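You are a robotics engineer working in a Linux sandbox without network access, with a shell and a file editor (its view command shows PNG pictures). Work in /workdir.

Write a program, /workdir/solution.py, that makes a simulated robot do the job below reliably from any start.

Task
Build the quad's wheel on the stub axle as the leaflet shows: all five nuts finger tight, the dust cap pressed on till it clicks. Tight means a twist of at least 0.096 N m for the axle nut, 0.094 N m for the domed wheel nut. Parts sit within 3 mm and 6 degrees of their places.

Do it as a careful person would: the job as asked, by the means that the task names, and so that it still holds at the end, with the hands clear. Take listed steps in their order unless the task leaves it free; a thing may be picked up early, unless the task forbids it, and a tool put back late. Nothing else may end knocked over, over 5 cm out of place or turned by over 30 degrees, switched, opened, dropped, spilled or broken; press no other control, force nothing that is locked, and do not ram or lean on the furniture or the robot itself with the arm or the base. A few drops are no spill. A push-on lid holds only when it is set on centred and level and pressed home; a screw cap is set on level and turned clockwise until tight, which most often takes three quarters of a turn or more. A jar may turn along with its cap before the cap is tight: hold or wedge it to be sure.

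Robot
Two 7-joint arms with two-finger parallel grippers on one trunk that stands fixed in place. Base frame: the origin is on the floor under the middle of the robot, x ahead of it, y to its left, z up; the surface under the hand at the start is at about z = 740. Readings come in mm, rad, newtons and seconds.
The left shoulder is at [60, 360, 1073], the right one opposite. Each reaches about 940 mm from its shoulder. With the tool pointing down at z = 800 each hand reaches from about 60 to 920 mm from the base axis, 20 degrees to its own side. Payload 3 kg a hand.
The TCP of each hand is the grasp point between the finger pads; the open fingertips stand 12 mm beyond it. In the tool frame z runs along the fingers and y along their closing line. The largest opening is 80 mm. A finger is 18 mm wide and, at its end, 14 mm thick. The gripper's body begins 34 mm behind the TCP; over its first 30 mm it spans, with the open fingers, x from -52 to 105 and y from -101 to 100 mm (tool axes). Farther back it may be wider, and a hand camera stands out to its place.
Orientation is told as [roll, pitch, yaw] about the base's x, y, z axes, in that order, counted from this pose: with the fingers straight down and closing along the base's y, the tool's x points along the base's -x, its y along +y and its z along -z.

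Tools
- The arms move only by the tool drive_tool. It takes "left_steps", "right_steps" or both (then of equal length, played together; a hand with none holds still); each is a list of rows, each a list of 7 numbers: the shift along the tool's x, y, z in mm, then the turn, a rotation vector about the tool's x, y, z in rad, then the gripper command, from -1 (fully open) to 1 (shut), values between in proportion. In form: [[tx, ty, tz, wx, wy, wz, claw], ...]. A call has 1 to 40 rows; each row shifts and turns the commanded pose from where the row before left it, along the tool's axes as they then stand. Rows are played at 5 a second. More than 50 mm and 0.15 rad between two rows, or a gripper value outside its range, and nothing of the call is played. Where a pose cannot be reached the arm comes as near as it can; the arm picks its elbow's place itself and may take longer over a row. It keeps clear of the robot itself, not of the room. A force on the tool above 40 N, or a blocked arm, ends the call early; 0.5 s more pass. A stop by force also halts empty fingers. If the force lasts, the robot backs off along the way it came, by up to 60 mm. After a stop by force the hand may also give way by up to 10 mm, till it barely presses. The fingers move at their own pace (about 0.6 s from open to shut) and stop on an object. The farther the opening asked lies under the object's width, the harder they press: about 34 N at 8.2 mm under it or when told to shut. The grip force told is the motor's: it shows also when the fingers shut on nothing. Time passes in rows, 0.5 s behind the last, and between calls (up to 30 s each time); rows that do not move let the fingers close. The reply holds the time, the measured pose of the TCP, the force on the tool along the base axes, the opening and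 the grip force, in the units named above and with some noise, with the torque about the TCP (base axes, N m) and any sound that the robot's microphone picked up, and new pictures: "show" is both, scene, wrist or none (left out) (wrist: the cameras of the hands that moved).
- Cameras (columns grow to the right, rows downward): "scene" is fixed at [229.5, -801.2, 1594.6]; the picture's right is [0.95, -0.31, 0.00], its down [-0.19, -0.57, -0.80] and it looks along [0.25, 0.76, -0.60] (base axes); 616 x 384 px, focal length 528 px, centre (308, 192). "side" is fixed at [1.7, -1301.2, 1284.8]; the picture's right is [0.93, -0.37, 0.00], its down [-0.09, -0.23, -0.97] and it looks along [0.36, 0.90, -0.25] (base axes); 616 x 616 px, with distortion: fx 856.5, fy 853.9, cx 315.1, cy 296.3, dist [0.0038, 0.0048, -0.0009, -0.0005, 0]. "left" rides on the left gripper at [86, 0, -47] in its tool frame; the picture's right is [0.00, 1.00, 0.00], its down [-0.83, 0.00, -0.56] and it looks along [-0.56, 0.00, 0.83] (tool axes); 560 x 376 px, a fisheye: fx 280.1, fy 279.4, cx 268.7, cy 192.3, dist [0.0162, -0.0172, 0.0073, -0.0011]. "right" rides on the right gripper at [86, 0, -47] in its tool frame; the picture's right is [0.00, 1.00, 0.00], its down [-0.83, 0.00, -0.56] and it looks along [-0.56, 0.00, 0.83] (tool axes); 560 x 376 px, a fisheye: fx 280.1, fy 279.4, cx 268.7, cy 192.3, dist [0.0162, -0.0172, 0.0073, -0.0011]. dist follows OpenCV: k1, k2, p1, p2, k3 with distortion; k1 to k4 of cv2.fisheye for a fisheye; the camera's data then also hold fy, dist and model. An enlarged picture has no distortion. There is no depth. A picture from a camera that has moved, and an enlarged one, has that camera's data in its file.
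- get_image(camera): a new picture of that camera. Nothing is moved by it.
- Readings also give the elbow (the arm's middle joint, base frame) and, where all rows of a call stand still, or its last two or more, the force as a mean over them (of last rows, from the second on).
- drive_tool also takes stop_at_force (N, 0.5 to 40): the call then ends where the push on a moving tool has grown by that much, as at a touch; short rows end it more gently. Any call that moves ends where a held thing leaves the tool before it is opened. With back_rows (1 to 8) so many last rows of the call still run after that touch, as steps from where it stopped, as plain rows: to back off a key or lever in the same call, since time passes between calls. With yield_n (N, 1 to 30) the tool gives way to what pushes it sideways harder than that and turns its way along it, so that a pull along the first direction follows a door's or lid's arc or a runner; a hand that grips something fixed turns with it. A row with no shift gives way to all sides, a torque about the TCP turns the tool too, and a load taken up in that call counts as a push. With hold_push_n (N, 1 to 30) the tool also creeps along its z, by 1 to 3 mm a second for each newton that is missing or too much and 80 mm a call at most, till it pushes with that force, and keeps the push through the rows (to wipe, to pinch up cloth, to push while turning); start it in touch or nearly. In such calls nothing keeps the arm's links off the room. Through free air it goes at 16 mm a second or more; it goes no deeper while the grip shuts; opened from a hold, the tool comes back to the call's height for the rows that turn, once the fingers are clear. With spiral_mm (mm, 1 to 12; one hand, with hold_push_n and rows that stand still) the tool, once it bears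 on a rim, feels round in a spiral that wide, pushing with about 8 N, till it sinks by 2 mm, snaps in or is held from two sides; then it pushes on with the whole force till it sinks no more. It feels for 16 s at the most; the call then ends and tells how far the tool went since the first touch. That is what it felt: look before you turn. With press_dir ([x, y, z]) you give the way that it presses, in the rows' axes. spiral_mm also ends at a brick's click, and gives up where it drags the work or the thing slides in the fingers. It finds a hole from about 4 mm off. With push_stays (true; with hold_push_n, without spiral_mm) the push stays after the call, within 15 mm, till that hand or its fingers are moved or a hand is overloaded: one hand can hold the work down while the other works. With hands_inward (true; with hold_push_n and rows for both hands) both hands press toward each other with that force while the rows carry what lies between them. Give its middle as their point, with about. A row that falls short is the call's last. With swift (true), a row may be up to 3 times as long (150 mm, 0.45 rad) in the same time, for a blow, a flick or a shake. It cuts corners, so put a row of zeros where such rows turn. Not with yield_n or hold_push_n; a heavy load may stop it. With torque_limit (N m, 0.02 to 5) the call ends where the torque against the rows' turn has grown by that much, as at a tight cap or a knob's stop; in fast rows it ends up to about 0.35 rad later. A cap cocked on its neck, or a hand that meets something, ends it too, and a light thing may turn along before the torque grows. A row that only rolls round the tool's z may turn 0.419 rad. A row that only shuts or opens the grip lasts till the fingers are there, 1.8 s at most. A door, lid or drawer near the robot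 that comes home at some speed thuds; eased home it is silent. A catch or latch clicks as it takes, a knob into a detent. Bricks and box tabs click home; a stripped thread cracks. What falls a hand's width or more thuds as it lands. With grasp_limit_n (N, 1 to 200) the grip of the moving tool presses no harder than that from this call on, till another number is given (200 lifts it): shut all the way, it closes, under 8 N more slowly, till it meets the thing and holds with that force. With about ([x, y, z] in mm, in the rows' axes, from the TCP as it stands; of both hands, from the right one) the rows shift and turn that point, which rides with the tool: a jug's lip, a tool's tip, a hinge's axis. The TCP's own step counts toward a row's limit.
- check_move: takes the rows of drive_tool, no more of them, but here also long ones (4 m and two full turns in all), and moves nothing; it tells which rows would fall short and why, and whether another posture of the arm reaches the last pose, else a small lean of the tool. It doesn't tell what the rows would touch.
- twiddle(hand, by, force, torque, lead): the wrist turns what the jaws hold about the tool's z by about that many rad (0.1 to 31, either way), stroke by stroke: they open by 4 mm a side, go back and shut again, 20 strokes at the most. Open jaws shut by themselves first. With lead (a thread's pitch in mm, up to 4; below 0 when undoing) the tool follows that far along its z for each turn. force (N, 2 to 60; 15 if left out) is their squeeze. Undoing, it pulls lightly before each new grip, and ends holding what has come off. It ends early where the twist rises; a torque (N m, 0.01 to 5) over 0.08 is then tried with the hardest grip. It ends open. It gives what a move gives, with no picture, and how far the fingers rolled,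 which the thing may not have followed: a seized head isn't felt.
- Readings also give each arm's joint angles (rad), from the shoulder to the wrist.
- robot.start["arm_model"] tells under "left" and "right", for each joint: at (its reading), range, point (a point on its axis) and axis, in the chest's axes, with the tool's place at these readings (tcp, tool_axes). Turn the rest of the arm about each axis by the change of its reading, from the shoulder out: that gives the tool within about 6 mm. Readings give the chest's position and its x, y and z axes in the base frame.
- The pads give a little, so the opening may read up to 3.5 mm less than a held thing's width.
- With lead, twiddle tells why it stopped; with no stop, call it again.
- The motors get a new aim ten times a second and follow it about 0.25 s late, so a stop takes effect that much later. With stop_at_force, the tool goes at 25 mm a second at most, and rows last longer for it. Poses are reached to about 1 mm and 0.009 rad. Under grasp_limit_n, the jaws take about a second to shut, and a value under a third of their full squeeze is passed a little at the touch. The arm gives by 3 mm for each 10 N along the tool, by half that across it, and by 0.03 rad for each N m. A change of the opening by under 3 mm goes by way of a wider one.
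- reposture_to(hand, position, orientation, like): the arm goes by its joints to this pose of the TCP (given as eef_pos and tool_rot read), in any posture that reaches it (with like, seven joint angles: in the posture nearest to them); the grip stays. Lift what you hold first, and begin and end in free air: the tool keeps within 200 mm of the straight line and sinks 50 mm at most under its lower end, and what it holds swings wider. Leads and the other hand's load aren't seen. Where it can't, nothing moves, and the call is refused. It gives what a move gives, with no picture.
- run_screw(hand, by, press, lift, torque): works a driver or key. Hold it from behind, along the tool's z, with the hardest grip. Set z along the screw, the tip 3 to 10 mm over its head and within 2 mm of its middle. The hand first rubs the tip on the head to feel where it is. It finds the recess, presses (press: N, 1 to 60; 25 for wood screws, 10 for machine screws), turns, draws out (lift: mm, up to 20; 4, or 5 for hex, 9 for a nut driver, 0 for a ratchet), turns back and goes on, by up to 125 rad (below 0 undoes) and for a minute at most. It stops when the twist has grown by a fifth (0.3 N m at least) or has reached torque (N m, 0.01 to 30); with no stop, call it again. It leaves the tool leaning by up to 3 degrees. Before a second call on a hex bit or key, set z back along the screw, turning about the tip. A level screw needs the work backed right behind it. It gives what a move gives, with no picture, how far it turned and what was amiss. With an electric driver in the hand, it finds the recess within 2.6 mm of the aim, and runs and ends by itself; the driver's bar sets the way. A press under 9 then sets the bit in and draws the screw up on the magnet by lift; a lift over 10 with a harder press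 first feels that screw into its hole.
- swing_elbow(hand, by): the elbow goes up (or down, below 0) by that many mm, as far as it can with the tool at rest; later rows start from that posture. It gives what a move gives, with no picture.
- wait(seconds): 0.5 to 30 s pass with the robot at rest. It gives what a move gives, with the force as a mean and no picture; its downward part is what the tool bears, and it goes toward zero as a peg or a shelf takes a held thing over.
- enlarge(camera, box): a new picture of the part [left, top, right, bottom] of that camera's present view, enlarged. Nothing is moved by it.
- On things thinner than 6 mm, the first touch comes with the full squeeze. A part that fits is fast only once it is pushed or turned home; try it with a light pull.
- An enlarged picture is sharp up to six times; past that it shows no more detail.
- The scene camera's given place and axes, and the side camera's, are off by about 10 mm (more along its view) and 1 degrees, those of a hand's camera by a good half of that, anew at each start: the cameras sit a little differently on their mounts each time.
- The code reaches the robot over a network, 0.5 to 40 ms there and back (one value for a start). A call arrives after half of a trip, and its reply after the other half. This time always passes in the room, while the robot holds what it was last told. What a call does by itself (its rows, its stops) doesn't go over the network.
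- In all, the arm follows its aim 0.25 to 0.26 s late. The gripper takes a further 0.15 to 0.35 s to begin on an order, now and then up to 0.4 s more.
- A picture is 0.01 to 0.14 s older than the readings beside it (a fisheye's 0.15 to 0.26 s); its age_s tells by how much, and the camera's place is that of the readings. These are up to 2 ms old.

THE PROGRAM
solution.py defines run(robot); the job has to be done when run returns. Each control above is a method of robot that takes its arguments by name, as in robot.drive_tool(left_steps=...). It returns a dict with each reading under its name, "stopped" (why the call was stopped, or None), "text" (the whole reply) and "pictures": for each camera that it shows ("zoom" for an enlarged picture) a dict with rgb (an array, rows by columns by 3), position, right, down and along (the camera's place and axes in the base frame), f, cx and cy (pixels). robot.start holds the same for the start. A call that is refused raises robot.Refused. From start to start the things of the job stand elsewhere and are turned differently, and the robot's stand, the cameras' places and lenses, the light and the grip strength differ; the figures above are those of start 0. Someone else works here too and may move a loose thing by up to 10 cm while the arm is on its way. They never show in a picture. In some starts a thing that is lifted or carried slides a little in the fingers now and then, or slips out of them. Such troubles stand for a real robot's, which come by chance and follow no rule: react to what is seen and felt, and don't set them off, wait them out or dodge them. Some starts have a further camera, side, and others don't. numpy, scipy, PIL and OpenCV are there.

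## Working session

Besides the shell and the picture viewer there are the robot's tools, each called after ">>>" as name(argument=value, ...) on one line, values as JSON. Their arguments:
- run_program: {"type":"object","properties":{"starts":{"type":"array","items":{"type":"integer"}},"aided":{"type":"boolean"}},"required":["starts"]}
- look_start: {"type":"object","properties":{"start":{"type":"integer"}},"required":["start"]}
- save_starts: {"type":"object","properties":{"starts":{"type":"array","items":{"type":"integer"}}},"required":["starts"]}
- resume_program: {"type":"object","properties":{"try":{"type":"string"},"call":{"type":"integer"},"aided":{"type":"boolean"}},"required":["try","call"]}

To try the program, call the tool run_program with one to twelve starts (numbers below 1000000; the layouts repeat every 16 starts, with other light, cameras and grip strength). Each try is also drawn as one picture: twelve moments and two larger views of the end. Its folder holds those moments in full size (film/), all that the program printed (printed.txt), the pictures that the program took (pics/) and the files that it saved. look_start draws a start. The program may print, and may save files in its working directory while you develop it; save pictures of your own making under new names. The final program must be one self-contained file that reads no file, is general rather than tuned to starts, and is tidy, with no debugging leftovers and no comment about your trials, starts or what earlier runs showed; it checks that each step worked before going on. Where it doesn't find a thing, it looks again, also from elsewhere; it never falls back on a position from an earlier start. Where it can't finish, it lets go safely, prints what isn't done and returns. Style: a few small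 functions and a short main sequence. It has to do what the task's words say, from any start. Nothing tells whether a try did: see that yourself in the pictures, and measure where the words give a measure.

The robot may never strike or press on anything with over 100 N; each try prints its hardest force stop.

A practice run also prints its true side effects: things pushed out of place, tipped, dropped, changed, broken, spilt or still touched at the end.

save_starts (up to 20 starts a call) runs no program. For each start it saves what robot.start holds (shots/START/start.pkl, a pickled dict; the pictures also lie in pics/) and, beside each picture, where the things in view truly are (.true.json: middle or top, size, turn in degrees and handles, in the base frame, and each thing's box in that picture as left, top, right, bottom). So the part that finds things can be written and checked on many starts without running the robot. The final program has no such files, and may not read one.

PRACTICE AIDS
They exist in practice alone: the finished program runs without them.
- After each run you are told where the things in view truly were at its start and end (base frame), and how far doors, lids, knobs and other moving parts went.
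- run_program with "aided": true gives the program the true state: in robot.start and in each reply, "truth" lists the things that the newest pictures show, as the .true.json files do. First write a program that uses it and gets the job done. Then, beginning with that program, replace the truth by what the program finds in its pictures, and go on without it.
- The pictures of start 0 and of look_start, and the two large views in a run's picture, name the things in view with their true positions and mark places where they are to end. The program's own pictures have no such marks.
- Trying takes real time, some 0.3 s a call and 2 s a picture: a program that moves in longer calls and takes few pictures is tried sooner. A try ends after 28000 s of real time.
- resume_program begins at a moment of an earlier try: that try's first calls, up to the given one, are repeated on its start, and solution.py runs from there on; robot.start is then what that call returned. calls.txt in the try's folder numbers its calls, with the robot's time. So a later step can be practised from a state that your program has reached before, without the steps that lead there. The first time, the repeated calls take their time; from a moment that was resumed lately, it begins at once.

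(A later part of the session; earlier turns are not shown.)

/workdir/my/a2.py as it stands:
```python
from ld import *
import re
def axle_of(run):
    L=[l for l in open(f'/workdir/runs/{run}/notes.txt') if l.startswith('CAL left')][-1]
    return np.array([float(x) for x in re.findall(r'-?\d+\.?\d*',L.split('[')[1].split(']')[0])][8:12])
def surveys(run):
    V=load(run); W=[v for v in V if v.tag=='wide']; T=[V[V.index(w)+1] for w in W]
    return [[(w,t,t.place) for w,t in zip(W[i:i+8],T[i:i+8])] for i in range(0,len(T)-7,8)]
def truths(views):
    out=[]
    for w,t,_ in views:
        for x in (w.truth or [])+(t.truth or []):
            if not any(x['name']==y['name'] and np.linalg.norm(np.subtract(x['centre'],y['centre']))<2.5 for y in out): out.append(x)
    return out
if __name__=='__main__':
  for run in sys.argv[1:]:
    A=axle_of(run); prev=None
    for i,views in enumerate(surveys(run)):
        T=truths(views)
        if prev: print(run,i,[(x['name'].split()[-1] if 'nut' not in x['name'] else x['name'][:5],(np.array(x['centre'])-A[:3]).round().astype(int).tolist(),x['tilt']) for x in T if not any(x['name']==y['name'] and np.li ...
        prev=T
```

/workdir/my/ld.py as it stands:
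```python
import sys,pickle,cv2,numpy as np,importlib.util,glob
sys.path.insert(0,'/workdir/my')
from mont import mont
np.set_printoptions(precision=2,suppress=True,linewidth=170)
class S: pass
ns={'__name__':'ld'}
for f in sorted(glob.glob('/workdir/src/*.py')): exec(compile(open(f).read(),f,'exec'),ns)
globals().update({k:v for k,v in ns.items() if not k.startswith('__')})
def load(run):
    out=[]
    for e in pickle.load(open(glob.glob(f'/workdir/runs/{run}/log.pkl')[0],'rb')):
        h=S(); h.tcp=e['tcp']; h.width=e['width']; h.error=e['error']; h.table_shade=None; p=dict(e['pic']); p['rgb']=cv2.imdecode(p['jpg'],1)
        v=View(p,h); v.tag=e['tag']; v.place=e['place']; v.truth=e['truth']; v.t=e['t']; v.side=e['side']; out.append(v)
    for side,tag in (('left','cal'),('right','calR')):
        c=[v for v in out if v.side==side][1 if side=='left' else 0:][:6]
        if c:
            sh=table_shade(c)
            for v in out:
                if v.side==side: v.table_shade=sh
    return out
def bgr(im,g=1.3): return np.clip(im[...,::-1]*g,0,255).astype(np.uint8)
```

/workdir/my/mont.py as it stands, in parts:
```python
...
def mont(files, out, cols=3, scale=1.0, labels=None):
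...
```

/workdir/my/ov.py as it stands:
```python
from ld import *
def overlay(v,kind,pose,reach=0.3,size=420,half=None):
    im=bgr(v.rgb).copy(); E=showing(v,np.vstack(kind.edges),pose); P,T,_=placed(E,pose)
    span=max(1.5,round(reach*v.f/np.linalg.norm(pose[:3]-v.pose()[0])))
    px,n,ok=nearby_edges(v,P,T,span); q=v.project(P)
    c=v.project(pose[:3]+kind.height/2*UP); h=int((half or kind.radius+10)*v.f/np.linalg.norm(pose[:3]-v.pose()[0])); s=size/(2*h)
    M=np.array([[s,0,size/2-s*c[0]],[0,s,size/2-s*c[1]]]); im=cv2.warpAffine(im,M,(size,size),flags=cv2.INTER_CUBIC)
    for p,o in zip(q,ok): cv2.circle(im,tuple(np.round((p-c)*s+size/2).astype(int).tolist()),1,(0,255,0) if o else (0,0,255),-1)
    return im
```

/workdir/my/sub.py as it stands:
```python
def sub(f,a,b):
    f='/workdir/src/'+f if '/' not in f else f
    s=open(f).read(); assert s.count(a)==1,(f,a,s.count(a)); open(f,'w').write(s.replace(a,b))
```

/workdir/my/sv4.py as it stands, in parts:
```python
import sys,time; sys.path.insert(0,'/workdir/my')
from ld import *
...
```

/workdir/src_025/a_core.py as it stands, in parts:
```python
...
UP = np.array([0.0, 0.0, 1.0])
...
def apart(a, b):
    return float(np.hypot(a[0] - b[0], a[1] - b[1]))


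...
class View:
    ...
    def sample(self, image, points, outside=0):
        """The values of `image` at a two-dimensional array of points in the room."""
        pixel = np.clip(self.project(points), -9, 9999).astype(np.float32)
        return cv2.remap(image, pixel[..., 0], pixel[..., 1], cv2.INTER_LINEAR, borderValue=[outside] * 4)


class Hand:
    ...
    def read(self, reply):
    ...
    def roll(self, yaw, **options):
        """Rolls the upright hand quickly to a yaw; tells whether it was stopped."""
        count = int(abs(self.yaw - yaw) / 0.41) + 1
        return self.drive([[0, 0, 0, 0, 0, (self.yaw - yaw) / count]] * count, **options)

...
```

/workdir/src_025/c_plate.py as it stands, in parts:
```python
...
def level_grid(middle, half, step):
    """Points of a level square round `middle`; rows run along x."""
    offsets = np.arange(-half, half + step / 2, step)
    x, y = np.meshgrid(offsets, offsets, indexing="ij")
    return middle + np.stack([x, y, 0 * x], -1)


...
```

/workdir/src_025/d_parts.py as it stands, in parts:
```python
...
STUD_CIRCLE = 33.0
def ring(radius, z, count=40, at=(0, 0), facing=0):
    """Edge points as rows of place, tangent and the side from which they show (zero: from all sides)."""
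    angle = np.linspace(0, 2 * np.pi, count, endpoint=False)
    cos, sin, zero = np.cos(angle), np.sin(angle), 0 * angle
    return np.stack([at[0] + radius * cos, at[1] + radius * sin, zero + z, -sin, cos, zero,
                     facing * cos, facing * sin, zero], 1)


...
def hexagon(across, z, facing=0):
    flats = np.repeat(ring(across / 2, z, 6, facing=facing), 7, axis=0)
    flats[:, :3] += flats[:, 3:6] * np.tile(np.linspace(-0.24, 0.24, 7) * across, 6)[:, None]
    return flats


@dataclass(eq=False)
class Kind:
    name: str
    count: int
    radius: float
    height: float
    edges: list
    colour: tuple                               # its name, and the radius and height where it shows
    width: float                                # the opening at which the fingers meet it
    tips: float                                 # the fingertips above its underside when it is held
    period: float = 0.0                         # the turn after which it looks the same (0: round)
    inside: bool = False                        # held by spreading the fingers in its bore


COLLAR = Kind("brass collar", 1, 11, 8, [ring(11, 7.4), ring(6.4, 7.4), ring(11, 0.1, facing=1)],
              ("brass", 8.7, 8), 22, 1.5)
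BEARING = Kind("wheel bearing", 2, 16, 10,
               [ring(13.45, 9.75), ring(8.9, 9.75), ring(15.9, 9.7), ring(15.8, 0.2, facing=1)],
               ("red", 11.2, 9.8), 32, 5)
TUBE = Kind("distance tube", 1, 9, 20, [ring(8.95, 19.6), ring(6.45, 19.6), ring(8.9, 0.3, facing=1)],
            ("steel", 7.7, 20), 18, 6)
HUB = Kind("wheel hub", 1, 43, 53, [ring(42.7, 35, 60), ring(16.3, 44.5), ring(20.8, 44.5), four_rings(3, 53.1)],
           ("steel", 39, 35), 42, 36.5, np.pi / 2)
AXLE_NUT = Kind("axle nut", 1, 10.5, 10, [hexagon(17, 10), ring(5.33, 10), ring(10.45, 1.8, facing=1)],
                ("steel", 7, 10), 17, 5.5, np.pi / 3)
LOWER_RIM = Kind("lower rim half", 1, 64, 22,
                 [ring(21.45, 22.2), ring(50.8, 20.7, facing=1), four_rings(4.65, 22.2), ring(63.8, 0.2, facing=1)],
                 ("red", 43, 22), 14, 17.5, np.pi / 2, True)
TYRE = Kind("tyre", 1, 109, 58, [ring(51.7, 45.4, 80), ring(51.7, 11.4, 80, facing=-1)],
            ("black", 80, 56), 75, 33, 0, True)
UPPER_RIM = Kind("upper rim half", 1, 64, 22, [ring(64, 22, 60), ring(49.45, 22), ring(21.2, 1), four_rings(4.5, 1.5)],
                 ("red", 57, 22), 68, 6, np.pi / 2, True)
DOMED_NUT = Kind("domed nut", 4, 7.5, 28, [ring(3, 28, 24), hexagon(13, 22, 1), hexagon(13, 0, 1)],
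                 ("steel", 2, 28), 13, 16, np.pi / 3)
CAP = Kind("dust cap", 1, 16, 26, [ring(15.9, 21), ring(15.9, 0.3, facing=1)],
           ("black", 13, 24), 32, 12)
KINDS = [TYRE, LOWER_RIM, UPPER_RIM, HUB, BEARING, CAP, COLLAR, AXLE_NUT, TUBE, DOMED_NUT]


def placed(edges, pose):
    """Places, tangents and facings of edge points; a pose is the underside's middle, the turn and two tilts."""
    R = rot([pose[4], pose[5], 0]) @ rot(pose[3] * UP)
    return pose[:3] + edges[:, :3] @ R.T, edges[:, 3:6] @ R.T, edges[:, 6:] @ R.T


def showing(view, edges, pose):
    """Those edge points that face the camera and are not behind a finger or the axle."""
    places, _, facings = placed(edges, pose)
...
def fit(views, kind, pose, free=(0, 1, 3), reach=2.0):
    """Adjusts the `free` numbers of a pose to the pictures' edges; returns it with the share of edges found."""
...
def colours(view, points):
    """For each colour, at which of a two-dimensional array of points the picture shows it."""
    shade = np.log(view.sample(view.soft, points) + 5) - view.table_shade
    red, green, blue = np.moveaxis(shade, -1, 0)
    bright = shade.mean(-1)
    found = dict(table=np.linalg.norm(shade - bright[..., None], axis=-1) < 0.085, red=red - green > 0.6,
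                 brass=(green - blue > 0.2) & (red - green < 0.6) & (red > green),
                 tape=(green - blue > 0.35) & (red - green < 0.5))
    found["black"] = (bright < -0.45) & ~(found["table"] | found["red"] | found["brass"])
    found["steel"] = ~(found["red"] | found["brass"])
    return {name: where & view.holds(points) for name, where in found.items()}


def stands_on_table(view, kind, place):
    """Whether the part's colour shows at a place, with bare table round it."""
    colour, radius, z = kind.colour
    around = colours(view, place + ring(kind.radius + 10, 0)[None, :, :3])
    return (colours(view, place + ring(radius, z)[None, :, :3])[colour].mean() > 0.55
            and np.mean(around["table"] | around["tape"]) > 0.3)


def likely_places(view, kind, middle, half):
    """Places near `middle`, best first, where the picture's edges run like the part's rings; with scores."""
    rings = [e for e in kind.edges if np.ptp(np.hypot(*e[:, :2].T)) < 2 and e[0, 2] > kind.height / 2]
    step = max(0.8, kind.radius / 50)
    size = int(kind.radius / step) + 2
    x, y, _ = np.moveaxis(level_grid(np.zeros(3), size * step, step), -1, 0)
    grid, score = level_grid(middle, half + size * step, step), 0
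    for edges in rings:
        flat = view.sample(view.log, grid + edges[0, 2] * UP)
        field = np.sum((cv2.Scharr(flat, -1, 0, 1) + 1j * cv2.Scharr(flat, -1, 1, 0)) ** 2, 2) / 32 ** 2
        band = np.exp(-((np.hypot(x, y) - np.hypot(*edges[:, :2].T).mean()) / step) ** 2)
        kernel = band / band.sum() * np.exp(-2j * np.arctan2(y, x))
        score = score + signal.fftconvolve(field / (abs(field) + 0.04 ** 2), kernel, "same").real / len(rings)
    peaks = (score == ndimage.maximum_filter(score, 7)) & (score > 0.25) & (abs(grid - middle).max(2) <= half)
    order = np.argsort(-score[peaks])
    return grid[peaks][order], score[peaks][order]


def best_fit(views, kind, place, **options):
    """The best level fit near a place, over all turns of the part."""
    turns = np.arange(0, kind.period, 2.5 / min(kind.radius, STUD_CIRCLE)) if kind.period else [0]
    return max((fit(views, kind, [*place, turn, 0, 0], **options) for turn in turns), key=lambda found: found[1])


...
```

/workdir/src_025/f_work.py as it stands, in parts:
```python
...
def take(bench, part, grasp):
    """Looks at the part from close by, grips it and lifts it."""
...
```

```bash
cd /workdir; cat my/sub.py; cat > my/e1.py <<'E'
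import sys; sys.path.insert(0,'/workdir/my')
from sub import sub
D='/workdir/src/d_parts.py'
sub(D,'''@dataclass(eq=False)
class Kind:''','''def sides(start, end, x=0, count=10):
    """A straight edge between two points given as y and z, and its mirror image."""
    ys, zs = np.linspace(start, end, count + 2)[1:-1].T
    return np.array([(x, side * y, z, 0, side * (end[0] - start[0]), end[1] - start[1], 0, 0, 0)
                     for y, z in zip(ys, zs) for side in (-1, 1)])


@dataclass(eq=False)
class Kind:''')
sub(D,'''    inside: bool = False                        # held by spreading the fingers in its bore
''','''    inside: bool = False                        # held by spreading the fingers in its bore
    becomes: "Kind" = None                      # of a fallen part: what a quarter turn makes of it

    def upright(self):
        return self.becomes.upright() if self.becomes else self


def on_its_side(kind, height, period, edges):
    """A part that lies with its underside toward y; the edges are given as if it stood."""
    edges = (np.vstack(edges).reshape(-1, 3)[:, [1, 2, 0]] * (1, -1, 1)).reshape(-1, 9)
    edges[:, :3] += (0, kind.height / 2, height / 2)
    return Kind(kind.name, kind.count, np.hypot(kind.height, height) / 2, height, [edges], (kind.colour[0], 3, height),
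                2 * kind.radius, max(2, height / 2 - 6), period, becomes=kind)
''')
sub(D,'''KINDS = [TYRE, LOWER_RIM, UPPER_RIM, HUB, BEARING, CAP, COLLAR, AXLE_NUT, TUBE, DOMED_NUT]
''','''KINDS = [TYRE, LOWER_RIM, UPPER_RIM, HUB, BEARING, CAP, COLLAR, AXLE_NUT, TUBE, DOMED_NUT]

LYING_TUBE = on_its_side(TUBE, 18, np.pi, [ring(9, 0.2, facing=1), ring(9, 19.8, facing=1), sides((9, 0), (9, 20))])
LYING_NUT = on_its_side(DOMED_NUT, 13, 2 * np.pi, [
    hexagon(13, 0, 1), hexagon(13, 22, 1), sides((7.5, 0), (7.5, 22)), sides((3.75, 0), (3.75, 22), 6.5),
    sides((6.2, 23), (4.9, 26.2), 0, 4), sides((4.9, 26.2), (2, 28.4), 0, 4)])
LYING_CAP = on_its_side(CAP, 32, 2 * np.pi, [ring(15.9, 0.3, facing=1), sides((15.9, 0), (15.9, 21)),
                                             sides((14, 23), (4, 26))])
UPTURNED_CAP = replace(CAP, edges=[ring(15.9, 25.8), ring(12.9, 25.8), ring(15.9, 5, facing=1)], becomes=LYING_CAP)
LYING = [LYING_TUBE, LYING_NUT, LYING_CAP]
''')
sub(D,'''                 tape=(green - blue > 0.35) & (red - green < 0.5))''','''                 tape=(green - blue > 0.35) & (red - green < 0.5), plate=blue - green > 0.3)''')
sub(D,'''def stands_on_table(view, kind, place):
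    """Whether the part's colour shows at a place, with bare table round it."""''','''def stands_alone(view, kind, place):
    """Whether the part's colour shows at a place, with bare table or plate round it."""''')
sub(D,'''np.mean(around["table"] | around["tape"]) > 0.3)''','''np.mean(around["table"] | around["tape"] | around["plate"]) > 0.3)''')
s=open(D).read()
a=s.index('def likely_places'); b=s.index('def best_fit')
s=s[:a]+'''def edge_field(view, grid):
    """The picture's edges on a grid as complex numbers: up to 1 in size, with twice their normal's angle."""
    flat = view.sample(view.log, grid)
    field = np.sum((cv2.Scharr(flat, -1, 0, 1) + 1j * cv2.Scharr(flat, -1, 1, 0)) ** 2, 2) / 32 ** 2
    return field / (abs(field) + 0.04 ** 2)


def likely_places(view, kind, middle, half):
    """Places near `middle`, best first and with scores, where edges run like the part's rings or, if it lies, crowd."""
    step = max(0.8, kind.radius / 50)
    size = int(kind.radius / step) + 2
    x, y, _ = np.moveaxis(level_grid(np.zeros(3), size * step, step), -1, 0)
    grid, radius, scores = level_grid(middle, half + size * step, step), np.hypot(x, y), []
    for edges in kind.edges:
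        if kind in LYING:
            disc = np.maximum(0, 1.2 * kind.radius ** 2 - radius ** 2)
            field = abs(edge_field(view, grid + 0.7 * kind.height * UP))
            scores.append(signal.fftconvolve(field, 1.5 * disc / disc.sum(), "same"))
        elif np.ptp(np.hypot(*edges[:, :2].T)) < 2 and edges[0, 2] > kind.height / 2:
            band = np.exp(-((radius - np.hypot(*edges[:, :2].T).mean()) / step) ** 2)
            kernel = band / band.sum() * np.exp(-2j * np.arctan2(y, x))
            scores.append(signal.fftconvolve(edge_field(view, grid + edges[0, 2] * UP), kernel, "same").real)
    score = np.mean(scores, 0)
    peaks = (score == ndimage.maximum_filter(score, 7)) & (score > 0.25) & (abs(grid - middle).max(2) <= half)
    order = np.argsort(-score[peaks])
    return grid[peaks][order], score[peaks][order]


'''+s[b:].replace('stands_on_table','stands_alone')
open(D,'w').write(s)
E
python3 my/e1.py; cat > my/a4.py <<'E'
from a2 import *
from ov import overlay
import time
ims=[];lab=[]
for run,ks,p in (('025_start3',(3,4,5),[561,165,740]),('026_start0',(2,3),[714,378,740]),('026_start6',(2,3),[840,281,740]),('026_start9',(2,),[710,264,750]),('026_start14',(3,),[673,398,740]),('026_start14',(3,),[699,411,740])):
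    S=surveys(run); p=np.array(p,float)
    for k in ks:
        for w,t,m in S[k]:
            if abs(p-m)[:2].max()<135:
                P,sc=likely_places(t,LYING_NUT,np.r_[m[:2],p[2]],135)
                i=np.argmin(np.linalg.norm(P[:,:2]-p[:2],axis=1)); t0=time.time()
                pose,share=best_fit([t],LYING_NUT,P[i],reach=2.5)
                print(run,k,len(P),i,P[i]-p,round(sc[i],2),stands_alone(t,LYING_NUT,P[i]),pose[:2]-p[:2],round(np.degrees(pose[3])),round(share,2),round(time.time()-t0,2))
                ims.append(overlay(t,LYING_NUT,pose,size=260)); lab.append(f"{share:.2f}")
mont(ims[:24],'m1.png',6,1,lab)
E
cd my; python3 a4.py
```

```text
def sub(f,a,b):
    f='/workdir/src/'+f if '/' not in f else f
    s=open(f).read(); assert s.count(a)==1,(f,a,s.count(a)); open(f,'w').write(s.replace(a,b))
025_start3 3 18 2 [2.89 5.99 0.  ] 1.11 True [4.62 4.8 ] 232 0.55 0.85
025_start3 4 23 1 [ 5.89 -2.01  0.  ] 1.03 True [ 5.76 -3.79] 29 0.74 0.81
025_start3 4 16 1 [1.09 7.59 0.  ] 1.14 True [1.36 4.79] 17 0.56 0.91
025_start3 5 26 7 [5.49 4.39 0.  ] 1.11 True [5.42 4.3 ] 281 0.62 0.9
026_start0 2 20 3 [7.1  9.05 0.  ] 1.03 True [ 7.08 10.12] 143 0.6 0.94
026_start0 3 24 0 [6.1  9.85 0.  ] 1.02 True [ 6.21 10.74] 148 0.59 0.75
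026_start0 3 15 7 [ 0.5  -6.15  0.  ] 0.97 True [ 0.82 -5.52] -10 0.62 0.78
026_start6 2 24 8 [3.65 4.12 0.  ] 1.15 True [3.39 3.13] 33 0.71 1.04
026_start6 3 27 9 [2.65 4.12 0.  ] 1.14 True [1.44 2.11] 46 0.76 0.83
026_start9 2 16 6 [-0.01  3.37  0.  ] 1.06 True [0.84 0.81] 249 0.73 0.86
026_start14 3 18 1 [0.81 8.55 0.  ] 1.07 True [1.82 7.08] 161 0.54 0.9
026_start14 3 12 7 [28.01 13.35  0.  ] 1.04 True [25.79 12.9 ] 36 0.85 0.98
026_start14 3 18 0 [-2.79  9.95  0.  ] 1.12 True [-4.88  9.59] 128 0.58 0.75
026_start14 3 12 7 [2.01 0.35 0.  ] 1.04 True [-0.21 -0.1 ] 36 0.85 0.66
```

View /workdir/my/m1.png

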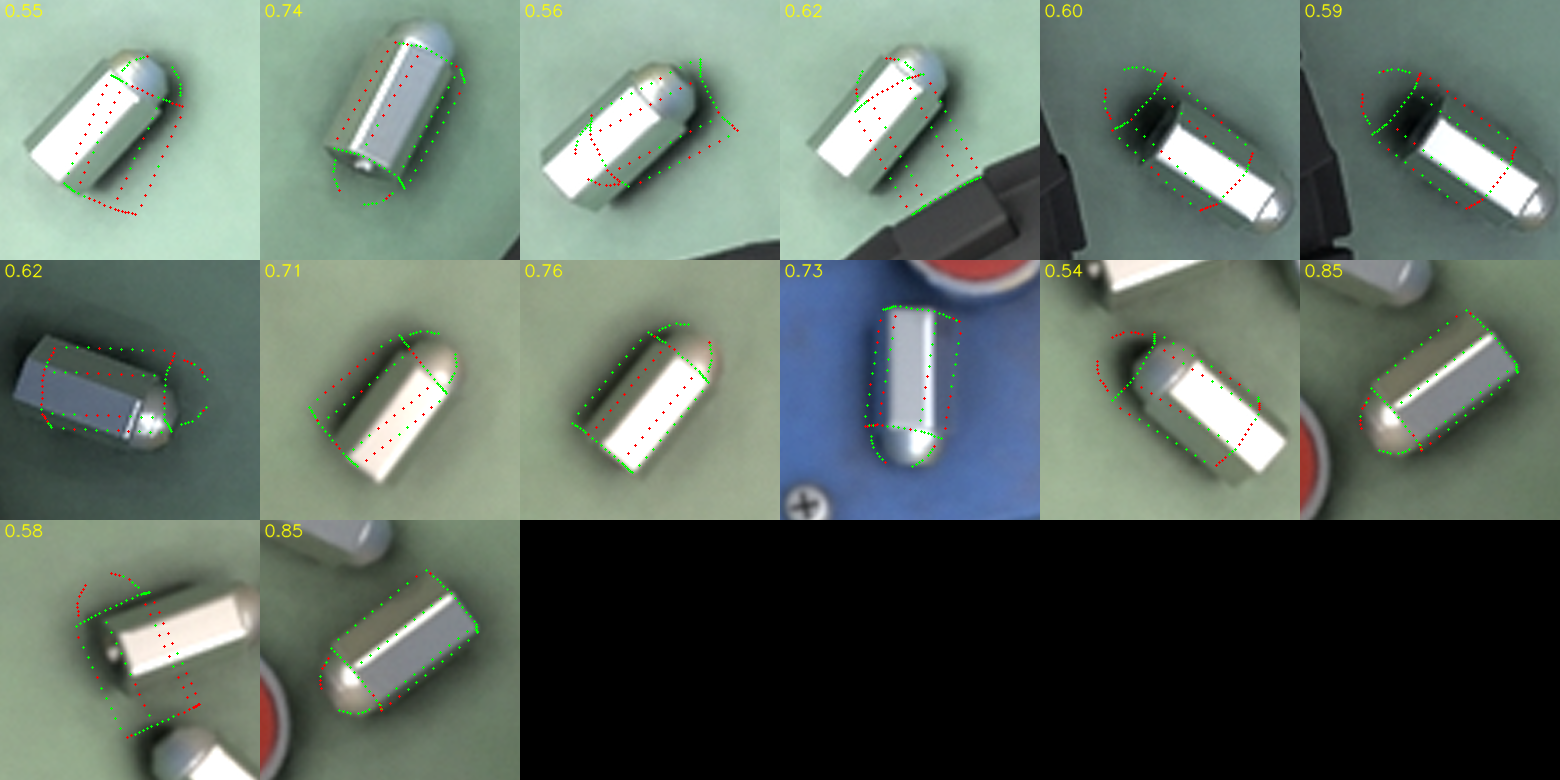

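```bash
cd /workdir; cat > my/e2.py <<'E'
D='/workdir/src/d_parts.py'
s=open(D).read()
a=s.index('def likely_places')
s=s[:a]+'''def ring_scores(view, kind, grid, step):
    """How well the picture's edges run like the rings of the part, if it stands at each point of a grid."""
    x, y, _ = np.moveaxis(level_grid(np.zeros(3), (kind.radius // step + 2) * step, step), -1, 0)
    scores = []
    for edges in kind.edges:
        if np.ptp(np.hypot(*edges[:, :2].T)) < 2 and edges[0, 2] > kind.height / 2:
            band = np.exp(-((np.hypot(x, y) - np.hypot(*edges[:, :2].T).mean()) / step) ** 2)
            kernel = band / band.sum() * np.exp(-2j * np.arctan2(y, x))
            scores.append(signal.fftconvolve(edge_field(view, grid + edges[0, 2] * UP), kernel, "same").real)
    return np.mean(scores, 0)


def outline_scores(view, kind, grid, step, turns):
    """How well they run like the edges of the part, if it lies at each point of the grid; a map for each turn."""
    edges = np.array([edge for edge in kind.edges[0] if edge[2] > 0.4 * kind.height])
    levels = np.round(edges[:, 2] / 2) * 2
    fields = {z: ndimage.gaussian_filter(edge_field(view, grid + z * UP), 0.6).astype("complex64") for z in set(levels)}
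    for turn in turns:
        places, tangents, _ = placed(edges, np.array([0, 0, 0, turn, 0, 0]))
        cells, wanted = np.round(places / step).astype(int), -np.exp(-2j * np.arctan2(tangents[:, 1], tangents[:, 0]))
        yield sum((np.roll(fields[z], -cell[:2], (0, 1)) * complex(way)).real
                  for z, cell, way in zip(levels, cells, wanted)) / len(edges)


def best_fit(views, kind, place, **options):
    """The best level fit near a place, over all turns of the part."""
    turns = np.arange(0, kind.period, 2.5 / min(kind.radius, STUD_CIRCLE)) if kind.period else [0]
    return max((fit(views, kind, [*place, turn, 0, 0], **options) for turn in turns), key=lambda found: found[1])


def sightings(view, kind, middle, half):
    """Poses and scores of what looks like this kind of part, resting within `half` of `middle` and at its height."""
    step, turns, found = max(0.8, kind.radius / 50), np.arange(0, kind.period, np.pi / 24), []
    grid = level_grid(middle, half + kind.radius + 2 * step, step)
    maps = np.array([*outline_scores(view, kind, grid, step, turns)] if kind in LYING
                    else [ring_scores(view, kind, grid, step)])
    score = maps.max(0)
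    peaks = (score == ndimage.maximum_filter(score, 7)) & (score > 0.25) & (abs(grid - middle).max(2) <= half)
    for i, j in np.argwhere(peaks)[np.argsort(-score[peaks])]:
        if all(apart(grid[i, j], pose) > kind.radius / 2 for pose, _ in found) and stands_alone(view, kind, grid[i, j]):
            pose, share = (fit([view], kind, [*grid[i, j], turns[maps[:, i, j].argmax()], 0, 0], reach=1.5)
                           if kind in LYING else best_fit([view], kind, grid[i, j], reach=1.5))
            found.append((pose, (score[i, j] + 2 * share) / 3))
            DBG.append((score[i, j], share))  # dev
            if len(found) > 2 * kind.count + 2:
                break
    return found
DBG = []  # dev
'''
open(D,'w').write(s)
E
python3 my/e2.py; cat > my/a4.py <<'E'
from a2 import *
from ov import overlay
import time
ims=[];lab=[]
for run,ks,p in (('025_start3',(3,4,5),[561,165,740]),('026_start0',(2,3),[714,378,740]),('026_start6',(2,3),[840,281,740]),('026_start9',(2,),[710,264,750]),('026_start14',(3,),[673,398,740]),('026_start14',(3,),[699,411,740])):
    S=surveys(run); p=np.array(p,float)
    for k in ks:
        for w,t,m in S[k]:
            if abs(p-m)[:2].max()<135:
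                t0=time.time(); DBG.clear(); F=sightings(t,LYING_NUT,np.r_[m[:2],p[2]],135)
                i=np.argmin([apart(q,p) for q,s in F]); pose,share=F[i]
                print(run,k,len(F),i,pose[:2]-p[:2],round(np.degrees(pose[3])),round(share,2),np.array(DBG[i]),'others',np.array([s for q,s in F if q is not pose][:5]),round(time.time()-t0,2))
                ims.append(overlay(t,LYING_NUT,pose,size=260)); lab.append(f"{share:.2f}")
mont(ims[:24],'m1.png',6,1,lab)
E
cd my; python3 a4.py
```

```text
025_start3 3 11 0 [0.31 0.61] 212 0.79 [0.49 0.95] others [0.56 0.55 0.47 0.31 0.24] 4.72
025_start3 4 11 0 [0.78 0.07] 211 0.69 [0.37 0.85] others [0.54 0.31 0.33 0.28 0.34] 5.36
025_start3 4 11 1 [0.06 0.72] 212 0.76 [0.47 0.9 ] others [0.63 0.54 0.47 0.53 0.33] 4.79
025_start3 5 11 0 [0.47 0.69] 212 0.75 [0.5  0.88] others [0.56 0.54 0.44 0.5  0.54] 5.39
026_start0 2 11 5 [-4.33  1.27] 332 0.43 [0.28 0.51] others [0.61 0.51 0.47 0.48 0.4 ] 5.14
026_start0 3 11 6 [-3.58  1.43] 330 0.51 [0.28 0.62] others [0.67 0.55 0.41 0.33 0.47] 4.54
026_start0 3 11 0 [-0.19 -0.42] 332 0.76 [0.47 0.91] others [0.53 0.6  0.55 0.43 0.54] 4.41
026_start6 2 11 2 [-0.06  0.11] 47 0.64 [0.38 0.77] others [0.61 0.5  0.42 0.43 0.44] 5.04
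026_start6 3 11 1 [-2.91  6.28] 227 0.59 [0.4  0.68] others [0.43 0.5  0.46 0.51 0.48] 4.3
026_start9 2 11 0 [ 0.58 -0.46] 258 0.65 [0.44 0.76] others [0.57 0.4  0.54 0.4  0.34] 3.53
026_start14 3 11 1 [0.22 0.86] 152 0.71 [0.44 0.85] others [0.61 0.48 0.41 0.42 0.29] 3.61
026_start14 3 11 3 [-0.09  0.52] 151 0.69 [0.36 0.86] others [0.7  0.55 0.57 0.45 0.3 ] 4.48
026_start14 3 11 0 [-0.16  0.44] 32 0.61 [0.45 0.69] others [0.71 0.48 0.41 0.42 0.29] 5.19
026_start14 3 11 0 [-0.26 -0.05] 37 0.7 [0.47 0.82] others [0.55 0.57 0.69 0.45 0.3 ] 4.47
```

View /workdir/my/m1.png

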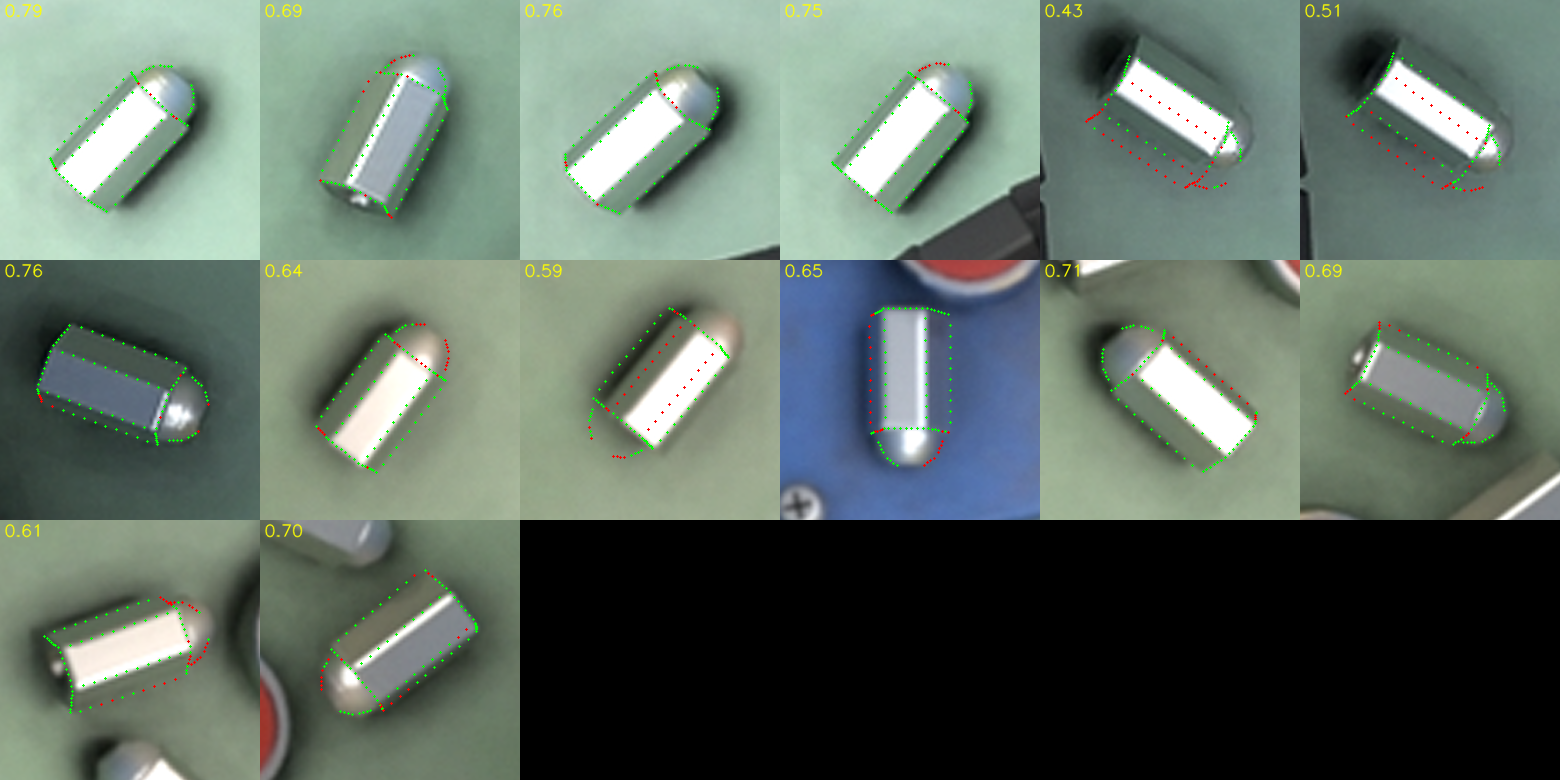

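```bash
cd /workdir; cat > my/e3.py <<'E'
import sys; sys.path.insert(0,'/workdir/my')
from sub import sub
D='/workdir/src/d_parts.py'
s=open(D).read()
a=s.index('def outline_scores'); b=s.index('def best_fit')
s=s[:a]+'''def outline_scores(view, kind, grid, step, turns):
    """How well they run like the edges of the part, if it lies at each point of the grid; a map for each turn."""
    edges = np.array([edge for edge in kind.edges[0] if edge[2] > 0.4 * kind.height])
    heights, level = np.unique(np.round(edges[:, 2] / 2) * 2, return_inverse=True)
    fields = np.array([ndimage.gaussian_filter(edge_field(view, grid + z * UP), 0.6) for z in heights], "complex64")
    seen = colours(view, grid + kind.height * UP)
    i, j = np.nonzero(ndimage.binary_erosion(seen[kind.colour[0]] & ~seen["table"] & ~seen["plate"], iterations=2))
    scores = np.zeros((len(turns), *grid.shape[:2]))
    for score, turn in zip(scores, turns):
        places, tangents, _ = placed(edges, np.array([0, 0, 0, turn, 0, 0]))
        di, dj, _ = np.round(places / step).astype(int).T
        wanted = -np.exp(-2j * np.arctan2(tangents[:, 1], tangents[:, 0])).astype("complex64")
        cells = (i * len(grid) + j)[:, None] + (level * len(grid) + di) * len(grid) + dj
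        score[i, j] = (fields.take(cells, mode="wrap") @ wanted).real / len(edges)
    return scores


'''+s[b:]
open(D,'w').write(s)
sub(D,'''    maps = np.array([*outline_scores(view, kind, grid, step, turns)] if kind in LYING
                    else [ring_scores(view, kind, grid, step)])
''','''    maps = outline_scores(view, kind, grid, step, turns) if kind in LYING else ring_scores(view, kind, grid, step)[None]
''')
sub(D,'''def sides(start, end, x=0, count=10):''','''def sides(start, end, x=0):''')
sub(D,'''np.linspace(start, end, count + 2)[1:-1].T''','''np.linspace(start, end, round(apart(start, end)) + 2)[1:-1].T''')
sub(D,'''sides((6.2, 23), (4.9, 26.2), 0, 4), sides((4.9, 26.2), (2, 28.4), 0, 4)''','''sides((6.2, 23), (4.9, 26.2)), sides((4.9, 26.2), (2, 28.4))''')
E
python3 my/e3.py; cd my; python3 a4.py
```

```text
025_start3 3 11 0 [0.37 0.58] 212 0.84 [0.59 0.97] others [0.54 0.36 0.51 0.45 0.49] 2.36
025_start3 4 11 0 [0.75 0.05] 212 0.74 [0.48 0.88] others [0.52 0.43 0.47 0.54 0.45] 3.25
025_start3 4 11 0 [0.05 0.73] 212 0.82 [0.58 0.93] others [0.63 0.39 0.59 0.51 0.54] 3.58
025_start3 5 11 0 [0.43 0.68] 212 0.83 [0.61 0.94] others [0.54 0.57 0.5  0.59 0.54] 3.09
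026_start0 2 11 0 [2.66 5.05] 153 0.72 [0.48 0.83] others [0.53 0.57 0.53 0.57 0.53] 3.92
026_start0 3 11 0 [2.68 5.19] 153 0.68 [0.47 0.78] others [0.58 0.53 0.52 0.53 0.48] 4.3
026_start0 3 11 0 [-0.2  -0.42] 333 0.8 [0.56 0.92] others [0.53 0.58 0.55 0.5  0.55] 2.62
026_start6 2 11 0 [-0.05  0.12] 47 0.73 [0.5  0.84] others [0.59 0.51 0.37 0.54 0.48] 3.93
026_start6 3 11 0 [-0.36  0.24] 47 0.76 [0.52 0.88] others [0.52 0.54 0.54 0.5  0.49] 4.02
026_start9 2 11 0 [ 0.59 -0.44] 258 0.65 [0.51 0.72] others [0.5  0.46 0.45 0.47 0.44] 1.82
026_start14 3 11 0 [0.21 0.87] 152 0.71 [0.54 0.8 ] others [0.68 0.59 0.51 0.47 0.49] 2.89
026_start14 3 9 1 [-0.15  0.43] 151 0.73 [0.44 0.87] others [0.69 0.38 0.4  0.44 0.49] 2.0
026_start14 3 11 1 [-3.25  5.45] 212 0.68 [0.5  0.78] others [0.71 0.59 0.51 0.47 0.49] 3.55
026_start14 3 9 0 [0.09 0.  ] 33 0.69 [0.55 0.76] others [0.73 0.38 0.4  0.44 0.49] 1.94
```

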